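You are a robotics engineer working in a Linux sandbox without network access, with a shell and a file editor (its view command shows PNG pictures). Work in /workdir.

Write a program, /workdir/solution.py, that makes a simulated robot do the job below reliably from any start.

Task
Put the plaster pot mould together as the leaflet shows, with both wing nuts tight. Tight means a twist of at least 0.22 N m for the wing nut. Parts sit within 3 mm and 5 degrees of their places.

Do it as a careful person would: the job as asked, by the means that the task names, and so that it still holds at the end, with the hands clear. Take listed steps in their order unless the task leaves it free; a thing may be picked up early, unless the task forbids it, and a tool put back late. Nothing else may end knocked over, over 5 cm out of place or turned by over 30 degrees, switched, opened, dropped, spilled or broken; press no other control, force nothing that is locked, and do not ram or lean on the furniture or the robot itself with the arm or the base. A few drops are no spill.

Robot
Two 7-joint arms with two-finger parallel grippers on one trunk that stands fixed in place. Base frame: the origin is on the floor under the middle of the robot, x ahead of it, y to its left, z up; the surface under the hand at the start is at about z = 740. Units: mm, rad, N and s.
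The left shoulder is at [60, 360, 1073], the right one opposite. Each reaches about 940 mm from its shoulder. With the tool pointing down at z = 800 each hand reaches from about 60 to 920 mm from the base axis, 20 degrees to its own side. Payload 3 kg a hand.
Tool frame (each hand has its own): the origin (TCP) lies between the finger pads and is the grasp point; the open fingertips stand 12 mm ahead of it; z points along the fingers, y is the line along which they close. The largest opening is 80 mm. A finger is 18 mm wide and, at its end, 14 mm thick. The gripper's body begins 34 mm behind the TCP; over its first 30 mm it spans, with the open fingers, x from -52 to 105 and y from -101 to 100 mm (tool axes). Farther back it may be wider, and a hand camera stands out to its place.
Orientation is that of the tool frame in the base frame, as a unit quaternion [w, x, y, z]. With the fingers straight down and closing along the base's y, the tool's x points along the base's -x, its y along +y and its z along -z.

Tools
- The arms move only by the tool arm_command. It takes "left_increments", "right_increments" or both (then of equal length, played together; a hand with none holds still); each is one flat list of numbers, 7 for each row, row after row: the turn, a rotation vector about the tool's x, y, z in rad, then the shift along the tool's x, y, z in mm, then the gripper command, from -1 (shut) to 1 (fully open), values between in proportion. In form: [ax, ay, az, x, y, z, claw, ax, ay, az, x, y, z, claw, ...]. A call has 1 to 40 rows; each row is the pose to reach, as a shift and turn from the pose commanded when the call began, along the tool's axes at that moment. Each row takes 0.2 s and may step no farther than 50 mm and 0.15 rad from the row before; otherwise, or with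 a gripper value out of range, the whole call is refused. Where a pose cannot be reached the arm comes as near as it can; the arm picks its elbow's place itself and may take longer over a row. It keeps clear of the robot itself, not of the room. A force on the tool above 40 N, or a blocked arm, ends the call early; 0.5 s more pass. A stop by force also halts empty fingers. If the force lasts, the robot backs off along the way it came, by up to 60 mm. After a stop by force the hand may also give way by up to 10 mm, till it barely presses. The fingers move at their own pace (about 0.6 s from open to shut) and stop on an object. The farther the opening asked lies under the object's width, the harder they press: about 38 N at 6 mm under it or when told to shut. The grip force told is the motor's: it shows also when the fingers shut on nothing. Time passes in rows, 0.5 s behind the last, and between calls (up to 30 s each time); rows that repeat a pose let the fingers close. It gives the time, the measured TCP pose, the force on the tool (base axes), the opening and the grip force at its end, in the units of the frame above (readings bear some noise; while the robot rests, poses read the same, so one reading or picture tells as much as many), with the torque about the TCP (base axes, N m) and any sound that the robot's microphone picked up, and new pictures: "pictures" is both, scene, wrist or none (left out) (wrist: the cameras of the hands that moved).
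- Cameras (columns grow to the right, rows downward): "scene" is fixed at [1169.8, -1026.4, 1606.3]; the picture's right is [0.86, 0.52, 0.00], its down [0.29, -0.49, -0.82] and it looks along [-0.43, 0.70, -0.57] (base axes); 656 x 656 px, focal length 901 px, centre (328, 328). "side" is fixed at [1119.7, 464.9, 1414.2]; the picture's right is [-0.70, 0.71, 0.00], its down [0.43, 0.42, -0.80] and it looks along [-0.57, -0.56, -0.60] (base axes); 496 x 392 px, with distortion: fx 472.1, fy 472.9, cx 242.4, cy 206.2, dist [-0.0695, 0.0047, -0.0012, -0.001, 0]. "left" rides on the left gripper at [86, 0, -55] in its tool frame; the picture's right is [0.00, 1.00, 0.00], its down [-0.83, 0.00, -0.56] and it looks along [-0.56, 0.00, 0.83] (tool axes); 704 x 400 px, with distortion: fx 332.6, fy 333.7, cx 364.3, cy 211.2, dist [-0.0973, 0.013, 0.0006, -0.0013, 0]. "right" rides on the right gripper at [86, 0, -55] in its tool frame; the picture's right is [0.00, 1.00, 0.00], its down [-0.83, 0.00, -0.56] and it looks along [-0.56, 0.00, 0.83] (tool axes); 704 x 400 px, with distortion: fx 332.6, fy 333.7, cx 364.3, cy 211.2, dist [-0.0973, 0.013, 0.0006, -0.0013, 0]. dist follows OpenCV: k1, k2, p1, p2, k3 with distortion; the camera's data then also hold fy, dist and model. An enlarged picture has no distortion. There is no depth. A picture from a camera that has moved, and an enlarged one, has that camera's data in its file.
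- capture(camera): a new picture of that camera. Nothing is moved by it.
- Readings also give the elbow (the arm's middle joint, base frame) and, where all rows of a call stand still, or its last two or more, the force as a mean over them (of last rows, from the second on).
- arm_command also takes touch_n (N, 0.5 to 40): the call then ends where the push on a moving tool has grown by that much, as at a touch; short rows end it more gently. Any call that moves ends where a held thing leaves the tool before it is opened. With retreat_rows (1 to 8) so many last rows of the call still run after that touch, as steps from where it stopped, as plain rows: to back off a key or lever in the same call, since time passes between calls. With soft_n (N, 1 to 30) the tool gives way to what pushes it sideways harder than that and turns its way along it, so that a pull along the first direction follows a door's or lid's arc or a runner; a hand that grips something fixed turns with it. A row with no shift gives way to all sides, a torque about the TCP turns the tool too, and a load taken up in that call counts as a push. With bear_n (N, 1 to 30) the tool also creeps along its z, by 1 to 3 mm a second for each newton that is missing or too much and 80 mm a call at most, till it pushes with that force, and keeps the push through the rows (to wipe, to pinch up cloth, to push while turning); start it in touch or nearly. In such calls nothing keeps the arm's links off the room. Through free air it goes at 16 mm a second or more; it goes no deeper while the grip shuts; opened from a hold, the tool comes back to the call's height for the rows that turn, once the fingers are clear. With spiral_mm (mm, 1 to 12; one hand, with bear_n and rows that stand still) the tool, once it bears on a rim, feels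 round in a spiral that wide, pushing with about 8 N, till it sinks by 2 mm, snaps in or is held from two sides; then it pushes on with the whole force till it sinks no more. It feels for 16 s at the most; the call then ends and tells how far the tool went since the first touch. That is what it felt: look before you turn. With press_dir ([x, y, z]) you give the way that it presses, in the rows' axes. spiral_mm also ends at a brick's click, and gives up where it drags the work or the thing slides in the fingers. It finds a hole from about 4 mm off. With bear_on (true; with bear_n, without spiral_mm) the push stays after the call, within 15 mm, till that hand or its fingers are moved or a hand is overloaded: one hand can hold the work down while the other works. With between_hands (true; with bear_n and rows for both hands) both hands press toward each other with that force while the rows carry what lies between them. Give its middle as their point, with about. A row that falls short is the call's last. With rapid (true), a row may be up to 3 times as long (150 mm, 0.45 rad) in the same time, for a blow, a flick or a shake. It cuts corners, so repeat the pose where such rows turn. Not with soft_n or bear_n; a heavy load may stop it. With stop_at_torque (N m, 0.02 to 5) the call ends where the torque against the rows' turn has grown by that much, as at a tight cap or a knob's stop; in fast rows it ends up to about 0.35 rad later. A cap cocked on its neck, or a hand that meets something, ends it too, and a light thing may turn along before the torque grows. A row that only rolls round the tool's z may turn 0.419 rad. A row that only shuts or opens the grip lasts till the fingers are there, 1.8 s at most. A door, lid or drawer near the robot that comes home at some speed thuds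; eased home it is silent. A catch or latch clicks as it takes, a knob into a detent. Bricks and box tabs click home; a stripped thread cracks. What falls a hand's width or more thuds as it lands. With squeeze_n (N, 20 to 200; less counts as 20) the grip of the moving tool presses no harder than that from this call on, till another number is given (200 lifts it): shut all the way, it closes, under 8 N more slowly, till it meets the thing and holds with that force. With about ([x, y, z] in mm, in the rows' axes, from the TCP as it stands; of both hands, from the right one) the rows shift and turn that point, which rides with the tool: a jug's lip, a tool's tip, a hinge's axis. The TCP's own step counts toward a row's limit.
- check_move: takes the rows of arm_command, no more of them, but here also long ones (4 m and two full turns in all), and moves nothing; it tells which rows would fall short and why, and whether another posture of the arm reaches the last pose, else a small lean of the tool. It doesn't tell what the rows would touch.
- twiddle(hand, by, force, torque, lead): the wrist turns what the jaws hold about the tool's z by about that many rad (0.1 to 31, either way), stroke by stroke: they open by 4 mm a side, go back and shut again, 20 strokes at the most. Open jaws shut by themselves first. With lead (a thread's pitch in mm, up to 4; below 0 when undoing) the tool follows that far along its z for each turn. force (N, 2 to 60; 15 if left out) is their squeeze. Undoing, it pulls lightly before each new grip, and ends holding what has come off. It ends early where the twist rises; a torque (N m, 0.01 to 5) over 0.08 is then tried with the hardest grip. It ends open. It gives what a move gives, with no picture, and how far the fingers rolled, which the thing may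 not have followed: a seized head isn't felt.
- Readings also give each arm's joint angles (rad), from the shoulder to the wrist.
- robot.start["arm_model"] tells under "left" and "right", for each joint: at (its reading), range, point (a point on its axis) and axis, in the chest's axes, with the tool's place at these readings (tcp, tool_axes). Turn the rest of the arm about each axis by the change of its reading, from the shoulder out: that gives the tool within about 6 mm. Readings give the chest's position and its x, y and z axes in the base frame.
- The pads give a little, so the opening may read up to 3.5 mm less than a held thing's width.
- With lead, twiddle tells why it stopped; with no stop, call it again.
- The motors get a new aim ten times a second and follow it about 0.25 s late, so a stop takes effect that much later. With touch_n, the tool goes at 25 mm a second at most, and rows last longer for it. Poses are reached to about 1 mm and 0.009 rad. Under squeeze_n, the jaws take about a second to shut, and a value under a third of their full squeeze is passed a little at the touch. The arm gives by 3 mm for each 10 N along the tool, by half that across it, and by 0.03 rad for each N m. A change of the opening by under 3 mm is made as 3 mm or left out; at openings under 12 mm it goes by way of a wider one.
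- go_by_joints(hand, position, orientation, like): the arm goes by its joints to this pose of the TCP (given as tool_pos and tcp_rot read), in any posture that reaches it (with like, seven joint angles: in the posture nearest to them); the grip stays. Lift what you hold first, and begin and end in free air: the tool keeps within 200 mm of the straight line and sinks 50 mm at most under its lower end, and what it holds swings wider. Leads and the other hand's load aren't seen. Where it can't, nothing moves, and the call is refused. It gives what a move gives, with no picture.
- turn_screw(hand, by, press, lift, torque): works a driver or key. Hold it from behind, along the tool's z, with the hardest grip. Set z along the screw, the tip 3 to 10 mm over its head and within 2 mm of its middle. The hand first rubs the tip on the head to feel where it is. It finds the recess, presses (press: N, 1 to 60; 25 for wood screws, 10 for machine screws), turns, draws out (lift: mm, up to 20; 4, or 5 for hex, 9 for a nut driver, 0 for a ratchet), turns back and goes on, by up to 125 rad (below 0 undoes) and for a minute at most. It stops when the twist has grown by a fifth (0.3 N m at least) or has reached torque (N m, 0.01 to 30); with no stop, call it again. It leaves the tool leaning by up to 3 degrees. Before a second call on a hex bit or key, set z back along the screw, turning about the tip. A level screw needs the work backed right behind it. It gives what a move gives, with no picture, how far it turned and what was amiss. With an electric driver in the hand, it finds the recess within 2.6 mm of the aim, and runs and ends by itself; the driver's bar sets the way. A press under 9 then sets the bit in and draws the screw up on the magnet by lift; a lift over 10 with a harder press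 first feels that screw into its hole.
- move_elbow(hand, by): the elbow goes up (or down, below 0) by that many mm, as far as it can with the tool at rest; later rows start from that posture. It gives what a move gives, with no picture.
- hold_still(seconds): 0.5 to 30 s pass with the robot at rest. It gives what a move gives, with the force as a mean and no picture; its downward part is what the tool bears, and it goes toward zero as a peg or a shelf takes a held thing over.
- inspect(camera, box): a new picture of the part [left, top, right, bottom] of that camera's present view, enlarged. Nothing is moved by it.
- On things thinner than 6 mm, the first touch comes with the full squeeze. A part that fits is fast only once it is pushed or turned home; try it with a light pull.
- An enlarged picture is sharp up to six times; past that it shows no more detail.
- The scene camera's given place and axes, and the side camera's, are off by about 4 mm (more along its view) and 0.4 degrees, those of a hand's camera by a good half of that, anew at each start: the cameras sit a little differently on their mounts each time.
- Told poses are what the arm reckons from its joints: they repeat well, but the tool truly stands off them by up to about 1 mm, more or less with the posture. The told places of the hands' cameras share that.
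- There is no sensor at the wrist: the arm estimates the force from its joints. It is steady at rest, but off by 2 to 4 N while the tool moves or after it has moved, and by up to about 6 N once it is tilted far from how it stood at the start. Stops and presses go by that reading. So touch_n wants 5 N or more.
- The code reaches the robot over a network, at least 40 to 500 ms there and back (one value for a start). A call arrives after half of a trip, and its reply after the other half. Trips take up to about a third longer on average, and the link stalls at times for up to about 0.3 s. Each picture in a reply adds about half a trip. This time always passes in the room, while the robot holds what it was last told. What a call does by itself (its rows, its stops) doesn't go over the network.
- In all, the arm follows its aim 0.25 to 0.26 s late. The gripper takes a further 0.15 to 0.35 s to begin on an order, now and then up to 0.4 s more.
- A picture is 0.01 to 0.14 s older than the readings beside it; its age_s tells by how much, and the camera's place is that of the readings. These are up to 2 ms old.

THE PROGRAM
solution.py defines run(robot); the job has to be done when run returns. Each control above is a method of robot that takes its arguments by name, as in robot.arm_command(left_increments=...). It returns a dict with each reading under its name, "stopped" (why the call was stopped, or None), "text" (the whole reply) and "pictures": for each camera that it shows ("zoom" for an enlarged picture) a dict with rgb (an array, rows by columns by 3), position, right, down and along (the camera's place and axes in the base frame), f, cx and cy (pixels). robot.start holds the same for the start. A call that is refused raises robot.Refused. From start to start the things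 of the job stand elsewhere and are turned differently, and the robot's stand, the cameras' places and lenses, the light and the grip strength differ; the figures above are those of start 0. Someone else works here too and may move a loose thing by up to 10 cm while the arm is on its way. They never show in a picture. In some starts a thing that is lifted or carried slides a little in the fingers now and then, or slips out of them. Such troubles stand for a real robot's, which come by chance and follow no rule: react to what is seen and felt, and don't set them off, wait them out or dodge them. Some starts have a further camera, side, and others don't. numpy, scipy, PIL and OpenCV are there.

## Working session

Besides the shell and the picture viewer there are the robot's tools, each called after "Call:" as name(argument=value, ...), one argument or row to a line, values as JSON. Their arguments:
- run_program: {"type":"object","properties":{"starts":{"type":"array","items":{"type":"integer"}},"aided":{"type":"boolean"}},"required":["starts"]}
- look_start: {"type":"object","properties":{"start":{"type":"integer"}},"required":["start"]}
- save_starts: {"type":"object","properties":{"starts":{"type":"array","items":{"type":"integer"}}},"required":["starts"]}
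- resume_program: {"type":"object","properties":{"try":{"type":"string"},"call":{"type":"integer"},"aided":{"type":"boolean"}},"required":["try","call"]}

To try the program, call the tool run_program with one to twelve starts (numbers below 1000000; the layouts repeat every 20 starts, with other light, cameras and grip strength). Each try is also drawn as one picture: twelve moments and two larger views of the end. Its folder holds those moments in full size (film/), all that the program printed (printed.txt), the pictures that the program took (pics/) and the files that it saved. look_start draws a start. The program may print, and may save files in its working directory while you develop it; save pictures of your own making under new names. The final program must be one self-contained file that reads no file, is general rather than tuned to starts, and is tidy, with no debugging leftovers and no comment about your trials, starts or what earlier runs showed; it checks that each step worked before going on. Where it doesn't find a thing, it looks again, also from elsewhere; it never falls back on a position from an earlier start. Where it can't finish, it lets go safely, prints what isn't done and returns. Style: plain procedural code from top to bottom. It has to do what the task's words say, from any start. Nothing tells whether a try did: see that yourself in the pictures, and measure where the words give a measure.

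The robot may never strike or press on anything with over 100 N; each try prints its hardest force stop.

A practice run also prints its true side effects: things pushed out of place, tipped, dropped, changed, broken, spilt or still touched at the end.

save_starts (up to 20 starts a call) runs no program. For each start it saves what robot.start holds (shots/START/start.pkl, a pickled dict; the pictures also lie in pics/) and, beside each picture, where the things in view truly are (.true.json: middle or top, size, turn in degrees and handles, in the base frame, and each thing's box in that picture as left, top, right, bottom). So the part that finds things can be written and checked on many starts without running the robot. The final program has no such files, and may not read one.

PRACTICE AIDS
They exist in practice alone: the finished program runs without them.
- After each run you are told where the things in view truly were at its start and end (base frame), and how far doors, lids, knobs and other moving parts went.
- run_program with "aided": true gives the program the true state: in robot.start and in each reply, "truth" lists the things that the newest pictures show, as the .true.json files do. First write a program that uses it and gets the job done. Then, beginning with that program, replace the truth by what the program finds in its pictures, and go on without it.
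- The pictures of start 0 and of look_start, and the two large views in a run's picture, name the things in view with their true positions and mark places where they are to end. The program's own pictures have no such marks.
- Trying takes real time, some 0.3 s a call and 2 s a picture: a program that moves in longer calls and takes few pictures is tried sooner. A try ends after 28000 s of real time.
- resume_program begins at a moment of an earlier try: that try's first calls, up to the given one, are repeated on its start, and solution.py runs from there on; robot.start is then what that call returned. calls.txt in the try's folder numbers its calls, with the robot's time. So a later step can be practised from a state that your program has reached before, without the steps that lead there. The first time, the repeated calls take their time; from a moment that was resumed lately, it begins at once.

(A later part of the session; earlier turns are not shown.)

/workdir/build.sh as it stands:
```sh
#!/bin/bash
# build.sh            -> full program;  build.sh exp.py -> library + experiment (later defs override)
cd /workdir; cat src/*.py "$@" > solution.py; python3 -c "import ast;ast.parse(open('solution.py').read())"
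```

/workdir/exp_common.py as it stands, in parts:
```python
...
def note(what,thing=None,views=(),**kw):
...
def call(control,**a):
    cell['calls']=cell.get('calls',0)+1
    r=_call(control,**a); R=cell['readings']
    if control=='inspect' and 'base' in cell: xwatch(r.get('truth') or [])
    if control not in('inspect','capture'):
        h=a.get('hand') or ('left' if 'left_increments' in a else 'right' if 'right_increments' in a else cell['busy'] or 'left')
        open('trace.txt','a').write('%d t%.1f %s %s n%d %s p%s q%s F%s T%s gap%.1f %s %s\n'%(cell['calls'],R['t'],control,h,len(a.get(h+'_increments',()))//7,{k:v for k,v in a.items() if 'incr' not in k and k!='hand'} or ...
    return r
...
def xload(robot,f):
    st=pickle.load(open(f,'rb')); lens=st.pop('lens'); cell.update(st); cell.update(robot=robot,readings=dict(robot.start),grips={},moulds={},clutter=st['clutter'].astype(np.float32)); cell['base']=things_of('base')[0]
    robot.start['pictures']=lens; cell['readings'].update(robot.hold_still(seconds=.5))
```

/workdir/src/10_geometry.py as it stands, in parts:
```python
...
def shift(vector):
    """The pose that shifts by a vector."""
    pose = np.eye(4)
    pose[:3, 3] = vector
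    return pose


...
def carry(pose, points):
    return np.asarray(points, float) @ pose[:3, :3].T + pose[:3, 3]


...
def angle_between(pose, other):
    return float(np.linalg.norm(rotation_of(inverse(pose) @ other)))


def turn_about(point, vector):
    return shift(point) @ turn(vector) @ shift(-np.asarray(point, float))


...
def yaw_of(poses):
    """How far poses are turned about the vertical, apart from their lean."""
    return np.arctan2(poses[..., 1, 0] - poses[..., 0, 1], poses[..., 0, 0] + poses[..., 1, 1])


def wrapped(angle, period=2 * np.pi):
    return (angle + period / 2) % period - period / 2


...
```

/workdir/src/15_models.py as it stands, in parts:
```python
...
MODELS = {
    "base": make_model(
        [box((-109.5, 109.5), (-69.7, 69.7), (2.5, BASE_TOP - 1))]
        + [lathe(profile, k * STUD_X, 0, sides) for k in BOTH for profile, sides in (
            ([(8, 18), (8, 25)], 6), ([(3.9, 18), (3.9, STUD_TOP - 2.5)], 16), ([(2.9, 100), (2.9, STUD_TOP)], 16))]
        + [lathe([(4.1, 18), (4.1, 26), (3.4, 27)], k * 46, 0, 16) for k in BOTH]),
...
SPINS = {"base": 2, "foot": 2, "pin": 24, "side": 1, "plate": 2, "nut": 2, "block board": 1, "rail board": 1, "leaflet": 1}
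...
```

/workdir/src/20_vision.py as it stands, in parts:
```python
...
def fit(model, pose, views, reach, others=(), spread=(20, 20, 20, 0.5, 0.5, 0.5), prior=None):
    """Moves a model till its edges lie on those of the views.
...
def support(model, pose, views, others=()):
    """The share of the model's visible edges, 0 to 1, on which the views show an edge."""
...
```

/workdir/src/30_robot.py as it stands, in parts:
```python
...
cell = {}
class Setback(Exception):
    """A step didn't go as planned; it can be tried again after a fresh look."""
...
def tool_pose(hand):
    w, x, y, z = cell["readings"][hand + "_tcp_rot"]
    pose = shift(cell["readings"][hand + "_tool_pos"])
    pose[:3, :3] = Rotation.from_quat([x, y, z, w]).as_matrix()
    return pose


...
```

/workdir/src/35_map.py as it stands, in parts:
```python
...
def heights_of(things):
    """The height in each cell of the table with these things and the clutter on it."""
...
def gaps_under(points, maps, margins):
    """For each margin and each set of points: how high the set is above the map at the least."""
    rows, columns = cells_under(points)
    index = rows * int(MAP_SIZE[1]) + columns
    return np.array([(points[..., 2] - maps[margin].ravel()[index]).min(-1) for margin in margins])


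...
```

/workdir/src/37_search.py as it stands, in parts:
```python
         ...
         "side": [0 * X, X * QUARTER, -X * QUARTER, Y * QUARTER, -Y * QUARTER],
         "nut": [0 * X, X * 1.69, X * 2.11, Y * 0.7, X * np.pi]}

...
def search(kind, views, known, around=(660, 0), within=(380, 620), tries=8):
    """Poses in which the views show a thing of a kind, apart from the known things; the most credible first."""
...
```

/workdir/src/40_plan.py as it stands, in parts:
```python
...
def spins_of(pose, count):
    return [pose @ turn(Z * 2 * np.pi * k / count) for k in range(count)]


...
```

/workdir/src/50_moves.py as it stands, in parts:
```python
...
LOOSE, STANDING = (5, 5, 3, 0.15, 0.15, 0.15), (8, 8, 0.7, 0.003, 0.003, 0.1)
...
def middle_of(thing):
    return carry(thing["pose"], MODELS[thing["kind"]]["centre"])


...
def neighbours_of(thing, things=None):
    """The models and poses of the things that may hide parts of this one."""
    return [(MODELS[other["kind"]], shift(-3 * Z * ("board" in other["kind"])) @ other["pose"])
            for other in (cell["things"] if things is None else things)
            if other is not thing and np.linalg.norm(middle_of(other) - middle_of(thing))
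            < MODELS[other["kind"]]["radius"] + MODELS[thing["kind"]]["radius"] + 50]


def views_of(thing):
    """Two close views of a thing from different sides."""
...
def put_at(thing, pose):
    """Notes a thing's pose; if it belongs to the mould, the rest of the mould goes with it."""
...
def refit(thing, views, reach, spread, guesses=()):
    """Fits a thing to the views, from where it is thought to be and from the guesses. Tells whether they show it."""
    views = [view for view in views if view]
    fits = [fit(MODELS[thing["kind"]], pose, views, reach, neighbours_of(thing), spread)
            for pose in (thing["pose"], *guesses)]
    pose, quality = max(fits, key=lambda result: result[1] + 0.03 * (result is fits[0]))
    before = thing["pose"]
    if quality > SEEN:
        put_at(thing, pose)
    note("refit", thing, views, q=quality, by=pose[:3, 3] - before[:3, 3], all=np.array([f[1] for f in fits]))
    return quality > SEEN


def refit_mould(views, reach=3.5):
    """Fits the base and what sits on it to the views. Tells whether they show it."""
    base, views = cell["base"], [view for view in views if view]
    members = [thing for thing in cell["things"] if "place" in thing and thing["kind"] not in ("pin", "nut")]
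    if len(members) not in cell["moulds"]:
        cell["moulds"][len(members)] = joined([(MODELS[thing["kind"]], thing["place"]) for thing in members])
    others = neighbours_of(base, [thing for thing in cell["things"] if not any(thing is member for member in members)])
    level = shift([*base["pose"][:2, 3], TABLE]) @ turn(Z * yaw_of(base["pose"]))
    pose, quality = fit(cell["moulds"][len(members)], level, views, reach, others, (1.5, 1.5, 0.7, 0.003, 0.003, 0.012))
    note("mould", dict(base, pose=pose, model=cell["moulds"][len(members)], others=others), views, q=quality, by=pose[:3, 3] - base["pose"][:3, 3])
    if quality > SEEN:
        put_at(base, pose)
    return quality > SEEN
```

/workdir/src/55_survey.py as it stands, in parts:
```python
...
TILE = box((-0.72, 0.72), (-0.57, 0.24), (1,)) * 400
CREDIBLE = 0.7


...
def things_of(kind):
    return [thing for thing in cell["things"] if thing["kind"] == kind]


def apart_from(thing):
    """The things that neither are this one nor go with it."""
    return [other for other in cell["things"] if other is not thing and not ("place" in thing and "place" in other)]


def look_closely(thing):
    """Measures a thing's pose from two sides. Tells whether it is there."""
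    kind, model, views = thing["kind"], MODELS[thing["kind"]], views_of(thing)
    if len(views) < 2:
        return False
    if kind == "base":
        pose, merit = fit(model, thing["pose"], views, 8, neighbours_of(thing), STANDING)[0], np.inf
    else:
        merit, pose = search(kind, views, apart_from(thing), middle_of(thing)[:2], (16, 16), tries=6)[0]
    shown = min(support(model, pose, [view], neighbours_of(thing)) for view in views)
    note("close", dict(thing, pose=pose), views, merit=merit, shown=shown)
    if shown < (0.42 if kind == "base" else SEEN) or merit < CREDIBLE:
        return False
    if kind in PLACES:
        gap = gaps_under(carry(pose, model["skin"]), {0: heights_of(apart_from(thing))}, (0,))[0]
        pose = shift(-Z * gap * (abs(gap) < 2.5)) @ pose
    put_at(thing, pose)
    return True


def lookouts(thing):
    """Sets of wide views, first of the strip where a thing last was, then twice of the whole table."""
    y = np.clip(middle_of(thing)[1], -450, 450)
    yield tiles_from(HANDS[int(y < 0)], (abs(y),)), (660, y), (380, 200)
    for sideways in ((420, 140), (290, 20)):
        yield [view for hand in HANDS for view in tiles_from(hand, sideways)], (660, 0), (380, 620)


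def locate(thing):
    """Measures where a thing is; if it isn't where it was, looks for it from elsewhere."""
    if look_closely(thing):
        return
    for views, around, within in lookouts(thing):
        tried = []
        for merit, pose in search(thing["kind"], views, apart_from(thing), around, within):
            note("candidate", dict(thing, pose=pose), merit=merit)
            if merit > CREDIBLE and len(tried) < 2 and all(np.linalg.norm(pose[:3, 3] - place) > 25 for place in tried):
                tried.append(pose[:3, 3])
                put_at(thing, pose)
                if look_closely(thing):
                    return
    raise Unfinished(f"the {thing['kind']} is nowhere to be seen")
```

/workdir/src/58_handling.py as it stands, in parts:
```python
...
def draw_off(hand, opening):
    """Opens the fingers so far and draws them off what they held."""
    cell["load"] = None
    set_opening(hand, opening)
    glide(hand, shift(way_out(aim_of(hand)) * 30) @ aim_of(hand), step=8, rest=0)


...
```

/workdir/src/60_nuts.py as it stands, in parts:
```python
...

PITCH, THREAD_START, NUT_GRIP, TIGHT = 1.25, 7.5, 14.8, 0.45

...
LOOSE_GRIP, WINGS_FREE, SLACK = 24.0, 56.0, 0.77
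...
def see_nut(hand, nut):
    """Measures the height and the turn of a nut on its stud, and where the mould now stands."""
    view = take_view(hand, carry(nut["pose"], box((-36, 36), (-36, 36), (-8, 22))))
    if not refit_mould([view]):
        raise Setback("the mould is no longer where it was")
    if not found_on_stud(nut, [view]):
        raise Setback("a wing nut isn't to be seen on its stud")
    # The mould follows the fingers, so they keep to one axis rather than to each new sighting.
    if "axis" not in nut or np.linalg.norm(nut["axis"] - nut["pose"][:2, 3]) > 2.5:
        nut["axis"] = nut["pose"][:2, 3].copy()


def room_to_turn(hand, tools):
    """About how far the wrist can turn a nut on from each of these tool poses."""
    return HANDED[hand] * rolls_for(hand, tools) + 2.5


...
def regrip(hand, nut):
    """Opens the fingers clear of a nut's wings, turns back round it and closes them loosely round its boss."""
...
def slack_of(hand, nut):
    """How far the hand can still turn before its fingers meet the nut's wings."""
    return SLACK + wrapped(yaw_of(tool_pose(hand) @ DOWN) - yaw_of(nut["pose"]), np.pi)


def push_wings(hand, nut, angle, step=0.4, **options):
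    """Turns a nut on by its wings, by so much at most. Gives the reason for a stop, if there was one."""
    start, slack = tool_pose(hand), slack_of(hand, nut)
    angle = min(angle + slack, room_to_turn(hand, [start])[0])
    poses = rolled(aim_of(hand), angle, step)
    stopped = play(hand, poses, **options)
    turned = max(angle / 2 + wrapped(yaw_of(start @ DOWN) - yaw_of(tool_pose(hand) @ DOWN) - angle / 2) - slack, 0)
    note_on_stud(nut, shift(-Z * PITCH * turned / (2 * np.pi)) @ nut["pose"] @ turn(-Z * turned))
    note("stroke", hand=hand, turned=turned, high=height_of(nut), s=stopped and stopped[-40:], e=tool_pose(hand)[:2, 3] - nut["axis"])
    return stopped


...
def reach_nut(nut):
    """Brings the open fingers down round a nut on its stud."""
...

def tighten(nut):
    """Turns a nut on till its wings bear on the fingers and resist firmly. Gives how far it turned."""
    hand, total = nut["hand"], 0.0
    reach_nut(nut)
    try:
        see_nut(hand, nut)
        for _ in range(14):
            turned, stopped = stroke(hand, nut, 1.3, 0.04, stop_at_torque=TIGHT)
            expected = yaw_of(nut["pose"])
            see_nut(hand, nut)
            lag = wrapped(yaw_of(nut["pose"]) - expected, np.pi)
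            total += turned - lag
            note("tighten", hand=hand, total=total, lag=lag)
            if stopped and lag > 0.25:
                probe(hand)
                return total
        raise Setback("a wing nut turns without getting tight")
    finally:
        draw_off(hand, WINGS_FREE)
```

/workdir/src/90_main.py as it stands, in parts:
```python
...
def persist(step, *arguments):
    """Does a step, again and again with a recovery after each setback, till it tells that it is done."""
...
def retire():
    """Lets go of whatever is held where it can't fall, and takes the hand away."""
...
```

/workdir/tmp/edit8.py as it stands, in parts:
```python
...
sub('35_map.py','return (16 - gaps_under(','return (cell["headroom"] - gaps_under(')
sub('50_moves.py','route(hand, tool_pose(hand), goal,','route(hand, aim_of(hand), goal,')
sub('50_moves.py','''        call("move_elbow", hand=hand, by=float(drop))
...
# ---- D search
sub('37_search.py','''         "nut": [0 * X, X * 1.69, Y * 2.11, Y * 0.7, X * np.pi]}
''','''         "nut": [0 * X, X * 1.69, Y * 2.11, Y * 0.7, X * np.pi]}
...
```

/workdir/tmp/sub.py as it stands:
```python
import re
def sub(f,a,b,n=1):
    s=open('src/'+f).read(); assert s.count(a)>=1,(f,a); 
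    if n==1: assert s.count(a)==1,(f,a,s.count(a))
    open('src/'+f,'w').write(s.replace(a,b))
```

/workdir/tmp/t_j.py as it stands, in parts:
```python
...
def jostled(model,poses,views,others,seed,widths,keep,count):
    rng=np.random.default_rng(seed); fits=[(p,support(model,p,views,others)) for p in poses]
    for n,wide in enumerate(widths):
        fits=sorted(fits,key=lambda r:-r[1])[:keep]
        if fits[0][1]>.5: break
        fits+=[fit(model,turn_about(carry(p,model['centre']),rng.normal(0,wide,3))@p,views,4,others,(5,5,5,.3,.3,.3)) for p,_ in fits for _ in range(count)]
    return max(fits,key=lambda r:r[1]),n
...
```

```bash
cd /workdir; cp -r src old/src_ctx8; cat > tmp/edit9.py <<'E'
exec(open('tmp/sub.py').read())
s=open('src/55_survey.py').read()
a=s.index('def look_closely'); b=s.index('def lookouts')
s=s[:a]+'''def jostled(model, poses, views, others):
    """The best fit from many turns of these poses, for a part that rests in none of the usual ways."""
    chance = np.random.default_rng(0)
    fits = [(pose, support(model, pose, views, others)) for pose in poses]
    for angle in (0.5, 0.5, 0.4, 0.4, 0.3, 0.3, 0.2, 0.2):
        fits = sorted(fits, key=lambda result: -result[1])[:4]
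        if fits[0][1] > 0.5:
            break
        fits += [fit(model, turn_about(carry(pose, model["centre"]), chance.normal(0, angle, 3)) @ pose, views, 4, others,
                     (5, 5, 5, 0.3, 0.3, 0.3)) for pose, _ in fits for _ in range(8)]
    return max(fits, key=lambda result: result[1])[0]


def borne_out(thing, pose, views):
    """Whether each of the views by itself clearly shows a thing in about this pose."""
    shown = min(fit(MODELS[thing["kind"]], pose, [view], 1.5, neighbours_of(thing), (1, 1, 1, 0.02, 0.02, 0.02))[1] for view in views)
    note("close", dict(thing, pose=pose), views, shown=shown)
    return shown > CLEARLY.get(thing["kind"], 0.55)


def look_closely(thing):
    """Measures a thing's pose from two sides. Tells whether it is there."""
    kind, model, views = thing["kind"], MODELS[thing["kind"]], views_of(thing)
    if len(views) < 2:
        return False
    if kind == "base":
        pose = max((fit(model, shift([x, y, 0]) @ thing["pose"], views, 8, neighbours_of(thing), STANDING)
                    for x in (0, -9, 9) for y in (0, -9, 9)), key=lambda result: result[1])[0]
        if not borne_out(thing, pose, views):
            return False
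    else:
        poses = [pose for _, pose in search(kind, views, apart_from(thing), middle_of(thing)[:2], (16, 16), tries=6)]
        pose = poses[0]
        if not borne_out(thing, pose, views):
            pose = jostled(model, poses, views, neighbours_of(thing))
            if not borne_out(thing, pose, views):
                return False
        gap = gaps_under(carry(pose, model["skin"]), {0: heights_of(apart_from(thing))}, (0,))[0]
        pose = shift(-Z * gap * (abs(gap) < 2.5)) @ pose
    put_at(thing, pose)
    return True


'''+s[b:]
open('src/55_survey.py','w').write(s)
sub('55_survey.py','CREDIBLE = 0.7\n','CREDIBLE, CLEARLY = 0.7, {"pin": 0.38, "nut": 0.45}\n')
sub('55_survey.py','''            if merit > CREDIBLE and len(tried) < 2 and all(np.linalg.norm(pose[:3, 3] - place) > 25 for place in tried):
                tried.append(pose[:3, 3])
                put_at(thing, pose)
''','''            if merit > 0.8 * CREDIBLE and len(tried) < 3 and all(np.linalg.norm(pose[:3, 3] - place) > 25 for place in tried):
                tried.append(pose[:3, 3])
                put_at(thing, min(spins_of(pose, SPINS[thing["kind"]]), key=lambda spin: angle_between(spin, before)))
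''')
sub('55_survey.py','''    if look_closely(thing):
        return
    for views''','''    before = thing["pose"]
    if look_closely(thing):
        return
    for views''')
sub('37_search.py','Y * 0.7, X * np.pi','Y * 0.87, X * np.pi')
sub('50_moves.py','''def refit_mould(views, reach=3.5):
    """Fits the base and what sits on it to the views. Tells whether they show it."""''','''def refit_mould(views, reach=3.5, moves=()):
    """Fits the base and what sits on it to the views, also as if it had made these moves. Tells whether they show it."""''')
sub('50_moves.py','''    pose, quality = fit(cell["moulds"][len(members)], level, views, reach, others, (1.5, 1.5, 0.7, 0.003, 0.003, 0.012))
''','''    fits = [fit(cell["moulds"][len(members)], move @ level, views, reach, others, (1.5, 1.5, 0.7, 0.003, 0.003, 0.012))
            for move in (np.eye(4), *moves)]
    pose, quality = max(fits, key=lambda result: result[1] + 0.03 * (result is fits[0]))
''')
sub('60_nuts.py','''    if not refit_mould([view]):
''','''    if not refit_mould([view], moves=[turn_about(nut["pose"][:3, 3], -Z * spin) for spin in (0.05, 0.1, 0.17, 0.25)]):
''')
sub('60_nuts.py','''    start, slack = tool_pose(hand), slack_of(hand, nut)
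''','''    start, slack = tool_pose(hand), max(slack_of(hand, nut), 0)
''')
sub('60_nuts.py','PITCH, THREAD_START, NUT_GRIP, TIGHT = 1.25, 7.5, 14.8, 0.45','PITCH, THREAD_START, NUT_GRIP = 1.25, 7.5, 14.8')
s=open('src/60_nuts.py').read()
s=s[:s.index('def tighten(')]+'''def tighten(nut):
    """Turns a nut on till it is so firm that it takes the whole mould along. Gives how far it turned on its stud."""
    hand, turned, twist = nut["hand"], 0.0, 1.0
    reach_nut(nut)
    try:
        see_nut(hand, nut)
        regrip(hand, nut)
        heading = yaw_of(cell["base"]["pose"])
        for _ in range(50):
            if room_to_turn(hand, [tool_pose(hand)])[0] < 0.4:
                regrip(hand, nut)
            before = yaw_of(nut["place"])
            push_wings(hand, nut, 0.1 if twist > 0.13 else 0.25, 0.05, stop_at_torque=0.8)
            twist = call("hold_still", seconds=0.5)[hand + "_wrist_torque"][2]
            see_nut(hand, nut)
            turned += wrapped(before - yaw_of(nut["place"]), np.pi)
            spun = wrapped(heading - yaw_of(cell["base"]["pose"]))
            note("tighten", hand=hand, turned=turned, spun=spun)
            if spun > 0.045 or twist > 0.6:
                return turned
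        raise Setback("a wing nut turns without getting tight")
    finally:
        draw_off(hand, WINGS_FREE)
'''
open('src/60_nuts.py','w').write(s)
E
python3 tmp/edit9.py; cat > exp_t.py <<'E'
def run(robot):
    xload(robot,'/workdir/runs/026_start8/state096.pkl')
    for nut in things_of('nut'): persist(screw_on,nut)
    persist(tighten_both); retire()
E
./build.sh exp_common.py exp_t.py; grep -n "checkpoint" runs/029_start8/log.txt; wc -l runs/029_start8/calls.txt
```

```text
1:96 t376 checkpoint screw_on calls 212
47:133 t506 checkpoint screw_on calls 266
54:140 t534 checkpoint screw_on calls 284
89:171 t653 checkpoint run calls 331
399 runs/029_start8/calls.txt
```

Call:
resume_program(
  try="026_start8",
  call=212,
  aided=true,
)

```text
start 8: the program ran to its end; ended at 887 s after 290 calls; force stops 0; side effects: none; picture: runs/030_start8/film.png
truly, at the start (base frame, mm): mould base middle [741.0, 43.0, 794.0], turned -161.0 degrees; plaster foot piece middle [748.0, 308.0, 763.0], turned -88.0 degrees; drain pin middle [640.0, 236.0, 764.0], turned -131.0 degrees; plaster side piece middle [828.0, 311.0, 775.0], turned 92.0 degrees; drain pin middle [627.0, 336.0, 755.0], turned 165.0 degrees; plaster side piece middle [706.0, -145.0, 775.0], turned 86.0 degrees; pouring plate middle [823.0, -215.0, 767.0], turned -94.0 degrees; wing nut middle [648.0, -133.0, 760.0], turned -17.0 degrees; wing nut middle [654.0, -301.0, 760.0], turned -111.0 degrees; ware board middle [749.0, -210.0, 750.0], turned -94.0 degrees; tea towel middle [733.0, -504.0, 758.0], its own corners [[726.0, -490.0, 741.0], [680.0, -596.0, 745.0], [689.0, -589.0, 754.0], [842.0, -428.0, 741.0]], 30% lying open; ware board middle [753.0, 308.0, 752.0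], turned -88.0 degrees
truly, at the end (base frame, mm): mould base middle [698.0, 36.0, 794.0], turned 177.0 degrees; plaster foot piece middle [698.0, 36.0, 774.0], turned -2.0 degrees; plaster side piece middle [698.0, 21.0, 808.0], turned 177.0 degrees; plaster side piece middle [699.0, 50.0, 808.0], turned -3.0 degrees; pouring plate middle [698.0, 36.0, 834.0], turned 177.0 degrees; wing nut middle [618.0, 39.0, 851.0], turned 137.0 degrees; wing nut middle [778.0, 32.0, 851.0], turned -15.0 degrees; pink mailer left inner wall middle [510.0, -693.0, 741.0], turned to 0.0 degrees (shut 90.0, open 0.0); pink mailer left wall top middle [510.0, -728.0, 741.0], turned to 0.0 degrees (shut 90.0, open 0.0); tea towel middle [733.0, -504.0, 758.0], its own corners [[726.0, -490.0, 741.0], [680.0, -596.0, 745.0], [689.0, -589.0, 754.0], [842.0, -428.0, 741.0]], 30% lying open; pink mailer left outer wall middle [510.0, -764.0, 741.0], turned to -0.0 degrees (shut 90.0, open 0.0); pink mailer left front ear middle [425.0, -776.0, 741.0], turned to -0.0 degrees (shut 90.0, open 0.0)
truly, parts that move: pink mailer left inner wall turns from 90 (shut) to 0 (open) degrees: 0 at the start, 0 to 0 on the way, 0 at the end; pink mailer left outer wall turns from 90 (shut) to 0 (open) degrees: -0 at the start, -0 to -0 on the way, -0 at the end; pink mailer left front ear turns from 90 (shut) to 0 (open) degrees: -0 at the start, -0 to -0 on the way, -0 at the end; pink mailer left wall top turns from 90 (shut) to 0 (open) degrees: 0 at the start, 0 to 0 on the way, 0 at the end
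```

```bash
cd /workdir; grep "tighten\|>>>\|TRUE.*pin" runs/030_start8/log.txt | cut -c1-140
```

```text
168 t657 checkpoint tighten_both calls 332
176 t669 tighten p [776.3 58.3 855.5] F [-0.5 0.8 1. ] Tz 0.09 gap 24.1 turned 0.06 spun 0.0
180 t672 tighten p [776.3 58.3 855.5] F [-0.9 0.6 0.2] Tz 0.00 gap 24.1 turned 0.31 spun 0.0
184 t676 tighten p [776.3 58.3 855.4] F [ 1.2 0.5 -0.6] Tz -0.05 gap 24.1 turned 0.55 spun 0.0
188 t679 tighten p [776.4 58.3 855.4] F [ 0.6 -0.3 0.2] Tz -0.03 gap 24.1 turned 0.8 spun 0.01
192 t682 tighten p [776.4 58.3 855.4] F [ 0.1 -0.4 0.2] Tz 0.02 gap 24.1 turned 1.05 spun 0.0
196 t685 tighten p [776.4 58.3 855.3] F [0. 0. 0.6] Tz -0.04 gap 24.1 turned 1.3 spun 0.01
200 t688 tighten p [776.4 58.3 855.3] F [-0.3 0.8 0.3] Tz 0.00 gap 24.1 turned 1.55 spun 0.01
204 t699 tighten p [775.4 58.4 854.4] F [ 0.8 -1.7 0.2] Tz -0.06 gap 24.5 turned 1.79 spun 0.0
208 t702 tighten p [775.8 58.2 854.4] F [ 0.2 -0.1 0.7] Tz 0.01 gap 24.1 turned 2.02 spun 0.0
212 t705 tighten p [775.8 58.4 854.4] F [ 0.8 0.6 -0.2] Tz -0.01 gap 24.5 turned 2.27 spun -0.0
216 t708 tighten p [775.8 58.5 854.3] F [ 0.5 -0.5 0. ] Tz -0.10 gap 24.5 turned 2.52 spun -0.0
220 t711 tighten p [775.9 58.6 854.3] F [ 0.8 0.3 -0.4] Tz -0.01 gap 24.5 turned 2.76 spun 0.0
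224 t714 tighten p [776. 59. 854.1] F [-0.2 -0.4 -0.1] Tz -0.08 gap 24.5 turned 3.01 spun 0.0
228 t718 tighten p [776.2 59.1 854. ] F [ 0.7 0. -0.1] Tz -0.02 gap 24.1 turned 3.26 spun 0.0
232 t721 tighten p [776.3 58.9 854. ] F [ 0.4 0.5 -0.1] Tz -0.07 gap 24.5 turned 3.51 spun 0.01
236 t724 tighten p [775.7 59.2 854.4] F [ 2.1 -0.4 0.2] Tz -0.18 gap 24.5 turned 3.81 spun 0.01
240 t727 tighten p [775.8 59.4 854.4] F [ 2.9 -1.4 -0.7] Tz -0.10 gap 24.5 turned 4.07 spun 0.01
244 t731 tighten p [775.9 58.4 854.4] F [0.9 0.8 0.9] Tz -0.07 gap 24.1 turned 4.39 spun 0.01
248 t734 tighten p [776. 58.6 853.8] F [ 0.5 -0.1 -0.3] Tz -0.10 gap 24.1 turned 4.65 spun 0.0
252 t744 tighten p [775.2 58.3 854. ] F [ 1.7 0.4 -0.5] Tz 0.15 gap 22.3 turned 4.88 spun 0.0
256 t747 tighten p [775.1 58.4 853.9] F [-0.2 0.4 -0.7] Tz 0.29 gap 22.7 turned 4.97 spun 0.0
260 t750 tighten p [775.4 56.2 853.7] F [ 0.1 -2.3 -0.2] Tz 0.43 gap 23.0 turned 5.01 spun 0.05
268 t774 tighten p [623.9 9.3 854.9] F [4.9 1.4 3.3] Tz 0.09 gap 24.5 turned 0.06 spun -0.0
272 t777 tighten p [623.9 9.3 854.9] F [5.7 2.6 1.1] Tz 0.08 gap 24.5 turned 0.31 spun 0.0
276 t780 tighten p [623.9 9.4 854.9] F [5. 0.8 0.4] Tz 0.02 gap 24.5 turned 0.56 spun -0.0
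280 t784 tighten p [623.9 9. 854.8] F [0.8 1.6 0.4] Tz 0.10 gap 22.3 turned 0.85 spun 0.0
284 t787 tighten p [623.8 9. 854.8] F [ 1.5 -0.1 2.5] Tz 0.01 gap 22.3 turned 1.1 spun -0.0
288 t790 tighten p [623.7 9.1 854.8] F [ 0.8 -0.1 -0.4] Tz 0.02 gap 22.3 turned 1.35 spun 0.0
292 t793 tighten p [623.7 9.1 854.7] F [1. 0.2 1.2] Tz -0.02 gap 22.7 turned 1.59 spun 0.0
296 t796 tighten p [623.6 9.2 854.7] F [ 1.5 -1.3 1.1] Tz 0.18 gap 22.7 turned 1.84 spun 0.0
300 t798 tighten p [623.6 9.3 854.6] F [ 1.7 -0.9 0.8] Tz 0.19 gap 22.7 turned 1.93 spun 0.0
304 t801 tighten p [623.5 9.3 854.6] F [ 1.6 -0.7 1.2] Tz 0.25 gap 23.0 turned 2.03 spun 0.0
308 t803 tighten p [623.6 9.3 854.6] F [1.6 0.1 1.1] Tz 0.29 gap 23.0 turned 2.12 spun 0.0
312 t806 tighten p [623.5 9.4 854.6] F [-0.5 0.9 0.7] Tz 0.28 gap 23.4 turned 2.21 spun 0.0
316 t808 tighten p [623.5 9.4 854.6] F [ 2.3 -0.6 2.7] Tz 0.45 gap 23.8 turned 2.3 spun 0.0
320 t811 tighten p [623.6 9.4 854.6] F [-1.1 0.9 0.9] Tz 0.41 gap 23.8 turned 2.38 spun 0.0
324 t821 tighten p [624.2 8.7 854.3] F [ 0. -0.4 0.8] Tz 0.00 gap 24.1 turned 2.51 spun 0.01
328 t825 tighten p [623.8 9.2 854.4] F [2.9 3.8 1.2] Tz 0.01 gap 24.1 turned 2.66 spun 0.07
336 t848 tighten p [780.6 44.7 854.5] F [ 3.2 -2.7 0.3] Tz 0.46 gap 24.5 turned 0.0 spun 0.01
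340 t850 tighten p [779.9 43.4 854.5] F [ 0.1 -5.3 0.5] Tz -0.13 gap 24.1 turned 0.02 spun 0.2
   TRUE t864 pin+1 (674.0, 40.0, 785.0, 0) rel [24.3  0.2 45.9]
348 t876 tighten p [617.5 39.5 853.9] F [0.3 0.2 1.9] Tz 0.54 gap 24.8 turned -0.0 spun 0.0
352 t879 tighten p [618.2 38.6 853.8] F [1.5 0.2 0.6] Tz -0.08 gap 23.8 turned 0.16 spun 0.07
```

```bash
cd /workdir; cat > tmp/e.py <<'E'
exec(open('tmp/sub.py').read())
s=open('src/60_nuts.py').read()
s=s[:s.index('def tighten(')]+'''def tighten(nut):
    """Turns a nut on till it resists firmly or even takes the mould along. Gives how far it turned on its stud."""
    hand, turned, free = nut["hand"], 0.0, False
    reach_nut(nut)
    try:
        see_nut(hand, nut)
        regrip(hand, nut)
        heading = yaw_of(cell["base"]["pose"])
        for _ in range(50):
            if room_to_turn(hand, [tool_pose(hand)])[0] < 0.4:
                regrip(hand, nut)
            before = yaw_of(nut["place"])
            push_wings(hand, nut, 0.25 if free else 0.1, 0.05, stop_at_torque=2 * FIRM)
            twist = call("hold_still", seconds=0.5)[hand + "_wrist_torque"][2]
            see_nut(hand, nut)
            gained = wrapped(before - yaw_of(nut["place"]), np.pi)
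            turned, free = turned + gained, gained > 0.08 and twist < FIRM / 3
            spun = wrapped(heading - yaw_of(cell["base"]["pose"]))
            note("tighten", hand=hand, turned=turned, spun=spun)
            if twist > FIRM or spun > 0.045:
                return turned
        raise Setback("a wing nut turns without getting tight")
    finally:
        draw_off(hand, WINGS_FREE)
'''
open('src/60_nuts.py','w').write(s)
sub('60_nuts.py','''NUT_GRIP = 1.25, 7.5, 14.8
''','''NUT_GRIP = 1.25, 7.5, 14.8

# The twist to tighten to, in N m; it is well over the 0.22 asked for, because the arm only estimates it.
FIRM = 0.38
''')
E
python3 tmp/e.py; ./build.sh exp_common.py
```

```text
(no output)
```

Call:
run_program(
  starts=[0,13,6,12,2,3],
  aided=true,
)

```text
start 0: the program ran to its end; ended at 1264 s after 620 calls; force stops 0; side effects: none; picture: runs/031_start0/film.png
truly, at the start (base frame, mm): mould base middle [640.0, -78.0, 794.0], turned -5.0 degrees; plaster foot piece middle [593.0, -438.0, 763.0], turned -101.0 degrees; drain pin middle [487.0, -309.0, 764.0], turned 93.0 degrees; plaster side piece middle [476.0, -396.0, 774.0], turned 59.0 degrees; drain pin middle [549.0, -211.0, 746.0], turned 6.0 degrees; plaster side piece middle [760.0, 119.0, 754.0], turned 94.0 degrees; pouring plate middle [515.0, 160.0, 767.0], turned 90.0 degrees; wing nut middle [609.0, 124.0, 760.0], turned -103.0 degrees; wing nut middle [593.0, 232.0, 760.0], turned 133.0 degrees; ware board middle [601.0, -340.0, 752.0], turned 95.0 degrees; ware board middle [590.0, 160.0, 750.0], turned 90.0 degrees; leaflet middle [344.0, -80.0, 873.0], turned 90.0 degrees; tea towel middle [617.0, 454.0, 758.0], its own corners [[624.0,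 441.0, 741.0], [670.0, 546.0, 745.0], [661.0, 539.0, 754.0], [509.0, 378.0, 741.0]], 30% lying open
truly, at the end (base frame, mm): mould base middle [662.0, -28.0, 794.0], turned -48.0 degrees; plaster foot piece middle [662.0, -29.0, 774.0], turned 132.0 degrees; drain pin middle [679.0, -46.0, 785.0], turned 99.0 degrees; plaster side piece middle [673.0, -18.0, 808.0], turned -47.0 degrees; drain pin middle [646.0, -11.0, 785.0], turned 32.0 degrees; plaster side piece middle [652.0, -38.0, 808.0], turned 132.0 degrees; pouring plate middle [663.0, -28.0, 834.0], turned 132.0 degrees; wing nut middle [716.0, -87.0, 851.0], turned -108.0 degrees; wing nut middle [608.0, 31.0, 851.0], turned 148.0 degrees; tea towel middle [617.0, 454.0, 758.0], its own corners [[624.0, 441.0, 741.0], [670.0, 546.0, 745.0], [661.0, 539.0, 754.0], [509.0, 378.0, 741.0]], 30% lying open; ware board middle [601.0, -340.0, 752.0], turned 95.0 degrees; leaflet middle [421.0, 830.0, 873.0], turned 90.0 degrees
truly, parts that move: pink mailer left inner wall turns from 90 (shut) to 0 (open) degrees: 0 at the start, 0 to 0 on the way, 0 at the end; pink mailer left lid wing turns from 90 (shut) to 0 (open) degrees: 0 at the start, 0 to 0 on the way, 0 at the end; pink mailer left wall top turns from 90 (shut) to 0 (open) degrees: 0 at the start, 0 to 0 on the way, 0 at the end; pink mailer left back ear turns from 90 (shut) to 0 (open) degrees: 0 at the start, 0 to 0 on the way, 0 at the end
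Trying again: the nut is no longer where it was.
Trying again: the mould is no longer where it was.
Trying again: the mould is no longer where it was.
Trying again: the mould is no longer where it was.
The mould is put together and both wing nuts are tight.

start 13: the program ran to its end; ended at 1419 s after 649 calls; force stops 0; side effects: none; picture: runs/031_start13/film.png
truly, at the start (base frame, mm): mould base middle [600.0, -9.0, 794.0], turned -15.0 degrees; plaster foot piece middle [536.0, -168.0, 763.0], turned -177.0 degrees; drain pin middle [676.0, -172.0, 764.0], turned -122.0 degrees; plaster side piece middle [489.0, -288.0, 775.0], turned 44.0 degrees; drain pin middle [567.0, -304.0, 764.0], turned -146.0 degrees; plaster side piece middle [606.0, 379.0, 774.0], turned 107.0 degrees; pouring plate middle [515.0, 260.0, 767.0], turned 90.0 degrees; wing nut middle [457.0, 327.0, 754.0], turned 96.0 degrees; wing nut middle [646.0, 250.0, 760.0], turned 16.0 degrees; leaflet middle [342.0, 53.0, 873.0], turned 93.0 degrees; ware board middle [590.0, 260.0, 750.0], turned 90.0 degrees; ware board middle [590.0, -250.0, 752.0], turned 90.0 degrees
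truly, at the end (base frame, mm): mould base middle [601.0, -2.0, 794.0], turned -22.0 degrees; plaster foot piece middle [601.0, -2.0, 774.0], turned 158.0 degrees; drain pin middle [623.0, -11.0, 785.0], turned -32.0 degrees; plaster side piece middle [606.0, 12.0, 808.0], turned -22.0 degrees; drain pin middle [579.0, 7.0, 785.0], turned -123.0 degrees; plaster side piece middle [596.0, -15.0, 808.0], turned 158.0 degrees; pouring plate middle [601.0, -1.0, 834.0], turned 158.0 degrees; wing nut middle [675.0, -32.0, 851.0], turned -62.0 degrees; wing nut middle [527.0, 28.0, 851.0], turned 4.0 degrees; tea towel middle [617.0, 554.0, 758.0], its own corners [[624.0, 540.0, 741.0], [670.0, 646.0, 745.0], [662.0, 639.0, 754.0], [509.0, 478.0, 741.0]], 30% lying open; ware board middle [590.0, 260.0, 750.0], turned 90.0 degrees; ware board middle [590.0, -250.0, 752.0], turned 90.0 degrees
truly, parts that move: pink mailer left inner wall turns from 90 (shut) to 0 (open) degrees: 0 at the start, 0 to 0 on the way, 0 at the end
Trying again: the nut slipped out of the fingers.
Trying again: a wing nut isn't to be seen on its stud.
Trying again: the mould is no longer where it was.
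The mould is put together and both wing nuts are tight.

start 6: the program ran to its end; ended at 997 s after 559 calls; force stops 0; side effects: none; picture: runs/031_start6/film.png
truly, at the start (base frame, mm): mould base middle [649.0, 134.0, 794.0], turned 14.0 degrees; plaster foot piece middle [704.0, 404.0, 763.0], turned -87.0 degrees; drain pin middle [586.0, 487.0, 764.0], turned -14.0 degrees; plaster side piece middle [790.0, 348.0, 775.0], turned -104.0 degrees; drain pin middle [787.0, 507.0, 764.0], turned 12.0 degrees; plaster side piece middle [598.0, -133.0, 775.0], turned 5.0 degrees; pouring plate middle [785.0, -110.0, 767.0], turned -90.0 degrees; wing nut middle [565.0, -206.0, 748.0], turned -91.0 degrees; wing nut middle [640.0, -214.0, 760.0], turned -132.0 degrees; ware board middle [710.0, -110.0, 750.0], turned -90.0 degrees; ware board middle [709.0, 404.0, 752.0], turned -87.0 degrees; tea towel middle [683.0, -404.0, 758.0], its own corners [[676.0, -391.0, 741.0], [630.0, -496.0, 745.0], [639.0, -489.0, 754.0], [791.0, -328.0, 741.0]], 30% lying open
truly, at the end (base frame, mm): mould base middle [648.0, 134.0, 794.0], turned 13.0 degrees; plaster foot piece middle [648.0, 134.0, 774.0], turned 13.0 degrees; drain pin middle [672.0, 139.0, 785.0], turned -52.0 degrees; plaster side piece middle [651.0, 120.0, 808.0], turned -167.0 degrees; drain pin middle [625.0, 128.0, 785.0], turned 24.0 degrees; plaster side piece middle [645.0, 149.0, 808.0], turned 13.0 degrees; pouring plate middle [648.0, 135.0, 834.0], turned -167.0 degrees; wing nut middle [570.0, 116.0, 851.0], turned -175.0 degrees; wing nut middle [726.0, 152.0, 851.0], turned -15.0 degrees; pink mailer left inner wall middle [460.0, -593.0, 741.0],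 turned to 0.0 degrees (shut 90.0, open 0.0); pink mailer left wall top middle [460.0, -628.0, 741.0], turned to 0.0 degrees (shut 90.0, open 0.0); pink mailer left outer wall middle [460.0, -664.0, 741.0], turned to -0.0 degrees (shut 90.0, open 0.0); pink mailer left back ear middle [545.0, -676.0, 741.0], turned to 0.0 degrees (shut 90.0, open 0.0); pink mailer left front ear middle [374.0, -676.0, 741.0], turned to -0.0 degrees (shut 90.0, open 0.0); tea towel middle [683.0, -404.0, 758.0], its own corners [[676.0, -391.0, 741.0], [630.0, -496.0, 745.0], [639.0, -489.0, 754.0], [791.0, -328.0, 741.0]], 30% lying open; pink mailer left lid wing middle [631.0, -684.0, 741.0], turned to 0.0 degrees (shut 90.0, open 0.0)
truly, parts that move: pink mailer left inner wall turns from 90 (shut) to 0 (open) degrees: 0 at the start, 0 to 0 on the way, 0 at the end; pink mailer left wall top turns from 90 (shut) to 0 (open) degrees: 0 at the start, 0 to 0 on the way, 0 at the end; pink mailer left outer wall turns from 90 (shut) to 0 (open) degrees: -0 at the start, -0 to -0 on the way, -0 at the end; pink mailer left back ear turns from 90 (shut) to 0 (open) degrees: 0 at the start, 0 to 0 on the way, 0 at the end; pink mailer left front ear turns from 90 (shut) to 0 (open) degrees: -0 at the start, -0 to -0 on the way, -0 at the end; pink mailer left lid wing turns from 90 (shut) to 0 (open) degrees: 0 at the start, 0 to 0 on the way, 0 at the end
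Trying again: the fingers missed the nut.
Trying again: the nut is no longer where it was.
The mould is put together and both wing nuts are tight.

start 12: the program ran to its end; ended at 1091 s after 539 calls; force stops 0; side effects: none; picture: runs/031_start12/film.png
truly, at the start (base frame, mm): mould base middle [656.0, -3.0, 794.0], turned -75.0 degrees; plaster foot piece middle [658.0, 259.0, 763.0], turned -89.0 degrees; drain pin middle [549.0, 173.0, 764.0], turned -78.0 degrees; plaster side piece middle [687.0, 356.0, 775.0], turned -8.0 degrees; drain pin middle [767.0, 171.0, 764.0], turned 137.0 degrees; plaster side piece middle [577.0, -267.0, 775.0], turned -28.0 degrees; pouring plate middle [735.0, -260.0, 767.0], turned -90.0 degrees; wing nut middle [628.0, -389.0, 748.0], turned -11.0 degrees; wing nut middle [547.0, -357.0, 760.0], turned -112.0 degrees; ware board middle [660.0, -260.0, 750.0], turned -90.0 degrees; ware board middle [663.0, 259.0, 752.0], turned -89.0 degrees; tea towel middle [633.0, -554.0, 758.0], its own corners [[626.0, -540.0, 741.0], [580.0, -646.0, 745.0], [589.0, -639.0, 754.0], [742.0, -478.0, 741.0]], 30% lying open; leaflet middle [919.0, 77.0, 873.0], turned -90.0 degrees
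truly, at the end (base frame, mm): mould base middle [657.0, 2.0, 794.0], turned -102.0 degrees; plaster foot piece middle [657.0, 3.0, 774.0], turned -102.0 degrees; drain pin middle [653.0, -21.0, 785.0], turned -92.0 degrees; plaster side piece middle [672.0, 0.0, 808.0], turned -102.0 degrees; drain pin middle [663.0, 27.0, 785.0], turned 112.0 degrees; plaster side piece middle [644.0, 6.0, 808.0], turned 78.0 degrees; pouring plate middle [657.0, 2.0, 834.0], turned -102.0 degrees; wing nut middle [674.0, 81.0, 851.0], turned -65.0 degrees; wing nut middle [641.0, -76.0, 851.0], turned -18.0 degrees; tea towel middle [633.0, -554.0, 758.0], its own corners [[626.0, -540.0, 741.0], [580.0, -646.0, 745.0], [589.0, -639.0, 754.0], [742.0, -478.0, 741.0]], 30% lying open; pink mailer left inner wall middle [410.0, -743.0, 741.0], turned to 0.0 degrees (shut 90.0, open 0.0)
truly, parts that move: pink mailer left inner wall turns from 90 (shut) to 0 (open) degrees: 0 at the start, 0 to 0 on the way, 0 at the end; pink mailer left wall top turns from 90 (shut) to 0 (open) degrees: 0 at the start, 0 to 0 on the way, 0 at the end; pink mailer left back ear turns from 90 (shut) to 0 (open) degrees: 0 at the start, 0 to 0 on the way, 0 at the end; pink mailer left outer wall turns from 90 (shut) to 0 (open) degrees: -0 at the start, -0 to -0 on the way, -0 at the end
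Trying again: the fingers missed the nut.
The mould is put together and both wing nuts are tight.

start 2: the program ran to its end; ended at 1308 s after 667 calls; force stops 0; side effects: none; picture: runs/031_start2/film.png
truly, at the start (base frame, mm): mould base middle [631.0, 170.0, 794.0], turned 14.0 degrees; plaster foot piece middle [698.0, 391.0, 763.0], turned -88.0 degrees; drain pin middle [571.0, 296.0, 746.0], turned 80.0 degrees; plaster side piece middle [825.0, 478.0, 774.0], turned -115.0 degrees; drain pin middle [654.0, 472.0, 764.0], turned 62.0 degrees; plaster side piece middle [673.0, -47.0, 775.0], turned 53.0 degrees; pouring plate middle [774.0, -108.0, 767.0], turned -92.0 degrees; wing nut middle [620.0, -237.0, 748.0], turned 0.0 degrees; wing nut middle [554.0, -113.0, 748.0], turned 86.0 degrees; ware board middle [699.0, -105.0, 750.0], turned -92.0 degrees; tea towel middle [683.0, -404.0, 758.0], its own corners [[676.0, -390.0, 741.0], [630.0, -496.0, 745.0], [639.0, -489.0, 754.0], [791.0, -328.0, 741.0]], 30% lying open; ware board middle [703.0, 392.0, 752.0], turned -88.0 degrees
truly, at the end (base frame, mm): mould base middle [631.0, 171.0, 794.0], turned 12.0 degrees; plaster foot piece middle [631.0, 171.0, 774.0], turned -168.0 degrees; drain pin middle [654.0, 177.0, 785.0], turned 92.0 degrees; plaster side piece middle [628.0, 186.0, 808.0], turned 12.0 degrees; drain pin middle [607.0, 166.0, 785.0], turned 36.0 degrees; plaster side piece middle [634.0, 157.0, 808.0], turned -168.0 degrees; pouring plate middle [630.0, 171.0, 834.0], turned -168.0 degrees; wing nut middle [709.0, 188.0, 851.0], turned -4.0 degrees; wing nut middle [553.0, 154.0, 851.0], turned 141.0 degrees; pink mailer left inner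 wall middle [460.0, -593.0, 741.0], turned to 0.0 degrees (shut 90.0, open 0.0); pink mailer left wall top middle [460.0, -628.0, 741.0], turned to 0.0 degrees (shut 90.0, open 0.0); pink mailer left outer wall middle [460.0, -664.0, 741.0], turned to -0.0 degrees (shut 90.0, open 0.0); pink mailer left back ear middle [545.0, -676.0, 741.0], turned to 0.0 degrees (shut 90.0, open 0.0); pink mailer left front ear middle [375.0, -676.0, 741.0], turned to -0.0 degrees (shut 90.0, open 0.0); tea towel middle [683.0, -404.0, 758.0], its own corners [[676.0, -390.0, 741.0], [630.0, -496.0, 745.0], [639.0, -489.0, 754.0], [791.0, -328.0, 741.0]], 30% lying open; pink mailer left lid wing middle [631.0, -684.0, 741.0], turned to 0.0 degrees (shut 90.0, open 0.0)
truly, parts that move: pink mailer left inner wall turns from 90 (shut) to 0 (open) degrees: 0 at the start, 0 to 0 on the way, 0 at the end; pink mailer left wall top turns from 90 (shut) to 0 (open) degrees: 0 at the start, 0 to 0 on the way, 0 at the end; pink mailer left outer wall turns from 90 (shut) to 0 (open) degrees: -0 at the start, -0 to -0 on the way, -0 at the end; pink mailer left front ear turns from 90 (shut) to 0 (open) degrees: -0 at the start, -0 to -0 on the way, -0 at the end; pink mailer left lid wing turns from 90 (shut) to 0 (open) degrees: 0 at the start, 0 to 0 on the way, 0 at the end; pink mailer left back ear turns from 90 (shut) to 0 (open) degrees: 0 at the start, 0 to 0 on the way, 0 at the end
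Trying again: the fingers missed the nut.
Trying again: the fingers missed the nut.
Trying again: the fingers missed the nut.
Trying again: the nut slipped out of the fingers.
The mould is put together and both wing nuts are tight.

start 3: the program ran to its end; ended at 1046 s after 542 calls; force stops 0; side effects: none; picture: runs/031_start3/film.png
truly, at the start (base frame, mm): mould base middle [643.0, 30.0, 794.0], turned 20.0 degrees; plaster foot piece middle [657.0, 287.0, 763.0], turned -87.0 degrees; drain pin middle [646.0, 416.0, 746.0], turned -170.0 degrees; plaster side piece middle [536.0, 207.0, 774.0], turned 125.0 degrees; drain pin middle [717.0, 196.0, 764.0], turned -127.0 degrees; plaster side piece middle [612.0, -189.0, 775.0], turned 47.0 degrees; pouring plate middle [722.0, -222.0, 767.0], turned -91.0 degrees; wing nut middle [532.0, -240.0, 760.0], turned 169.0 degrees; wing nut middle [573.0, -353.0, 748.0], turned -179.0 degrees; ware board middle [647.0, -221.0, 750.0], turned -91.0 degrees; ware board middle [662.0, 287.0, 752.0], turned -87.0 degrees; tea towel middle [633.0, -504.0, 758.0], its own corners [[626.0, -490.0, 741.0], [580.0, -596.0, 745.0], [589.0, -589.0, 754.0], [742.0, -428.0, 741.0]], 30% lying open
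truly, at the end (base frame, mm): mould base middle [637.0, 73.0, 794.0], turned -13.0 degrees; plaster foot piece middle [638.0, 73.0, 774.0], turned -12.0 degrees; drain pin middle [661.0, 68.0, 785.0], turned -1.0 degrees; plaster side piece middle [670.0, 170.0, 755.0], turned -7.0 degrees; drain pin middle [615.0, 79.0, 787.0], turned -164.0 degrees; plaster side piece middle [635.0, 58.0, 808.0], turned 167.0 degrees; pouring plate middle [637.0, 72.0, 834.0], turned 167.0 degrees; wing nut middle [559.0, 90.0, 851.0], turned 140.0 degrees; wing nut middle [715.0, 55.0, 852.0], turned -57.0 degrees; tea towel middle [633.0, -504.0, 758.0], its own corners [[626.0, -490.0, 741.0], [580.0, -596.0, 745.0], [589.0, -589.0, 754.0], [742.0, -428.0, 741.0]], 30% lying open; pink mailer left inner wall middle [410.0, -693.0, 741.0], turned to 0.0 degrees (shut 90.0, open 0.0); pink mailer left wall top middle [410.0, -728.0, 741.0], turned to 0.0 degrees (shut 90.0, open 0.0); pink mailer left outer wall middle [410.0, -764.0, 741.0], turned to -0.0 degrees (shut 90.0, open 0.0); ware board middle [665.0, 298.0, 752.0], turned -89.0 degrees; pink mailer left back ear middle [495.0, -776.0, 741.0], turned to 0.0 degrees (shut 90.0, open 0.0)
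truly, parts that move: pink mailer left inner wall turns from 90 (shut) to 0 (open) degrees: 0 at the start, 0 to 0 on the way, 0 at the end; pink mailer left wall top turns from 90 (shut) to 0 (open) degrees: 0 at the start, 0 to 0 on the way, 0 at the end; pink mailer left outer wall turns from 90 (shut) to 0 (open) degrees: -0 at the start, -0 to -0 on the way, -0 at the end; pink mailer left back ear turns from 90 (shut) to 0 (open) degrees: 0 at the start, 0 to 0 on the way, 0 at the end; pink mailer left lid wing turns from 90 (shut) to 0 (open) degrees: 0 at the start, 0 to 0 on the way, 0 at the end
Trying again: the pin slipped out of the fingers.
Trying again: the fingers missed the nut.
Trying again: the nut slipped out of the fingers.
Trying again: the mould is no longer where it was.
The mould is put together and both wing nuts are tight.
```

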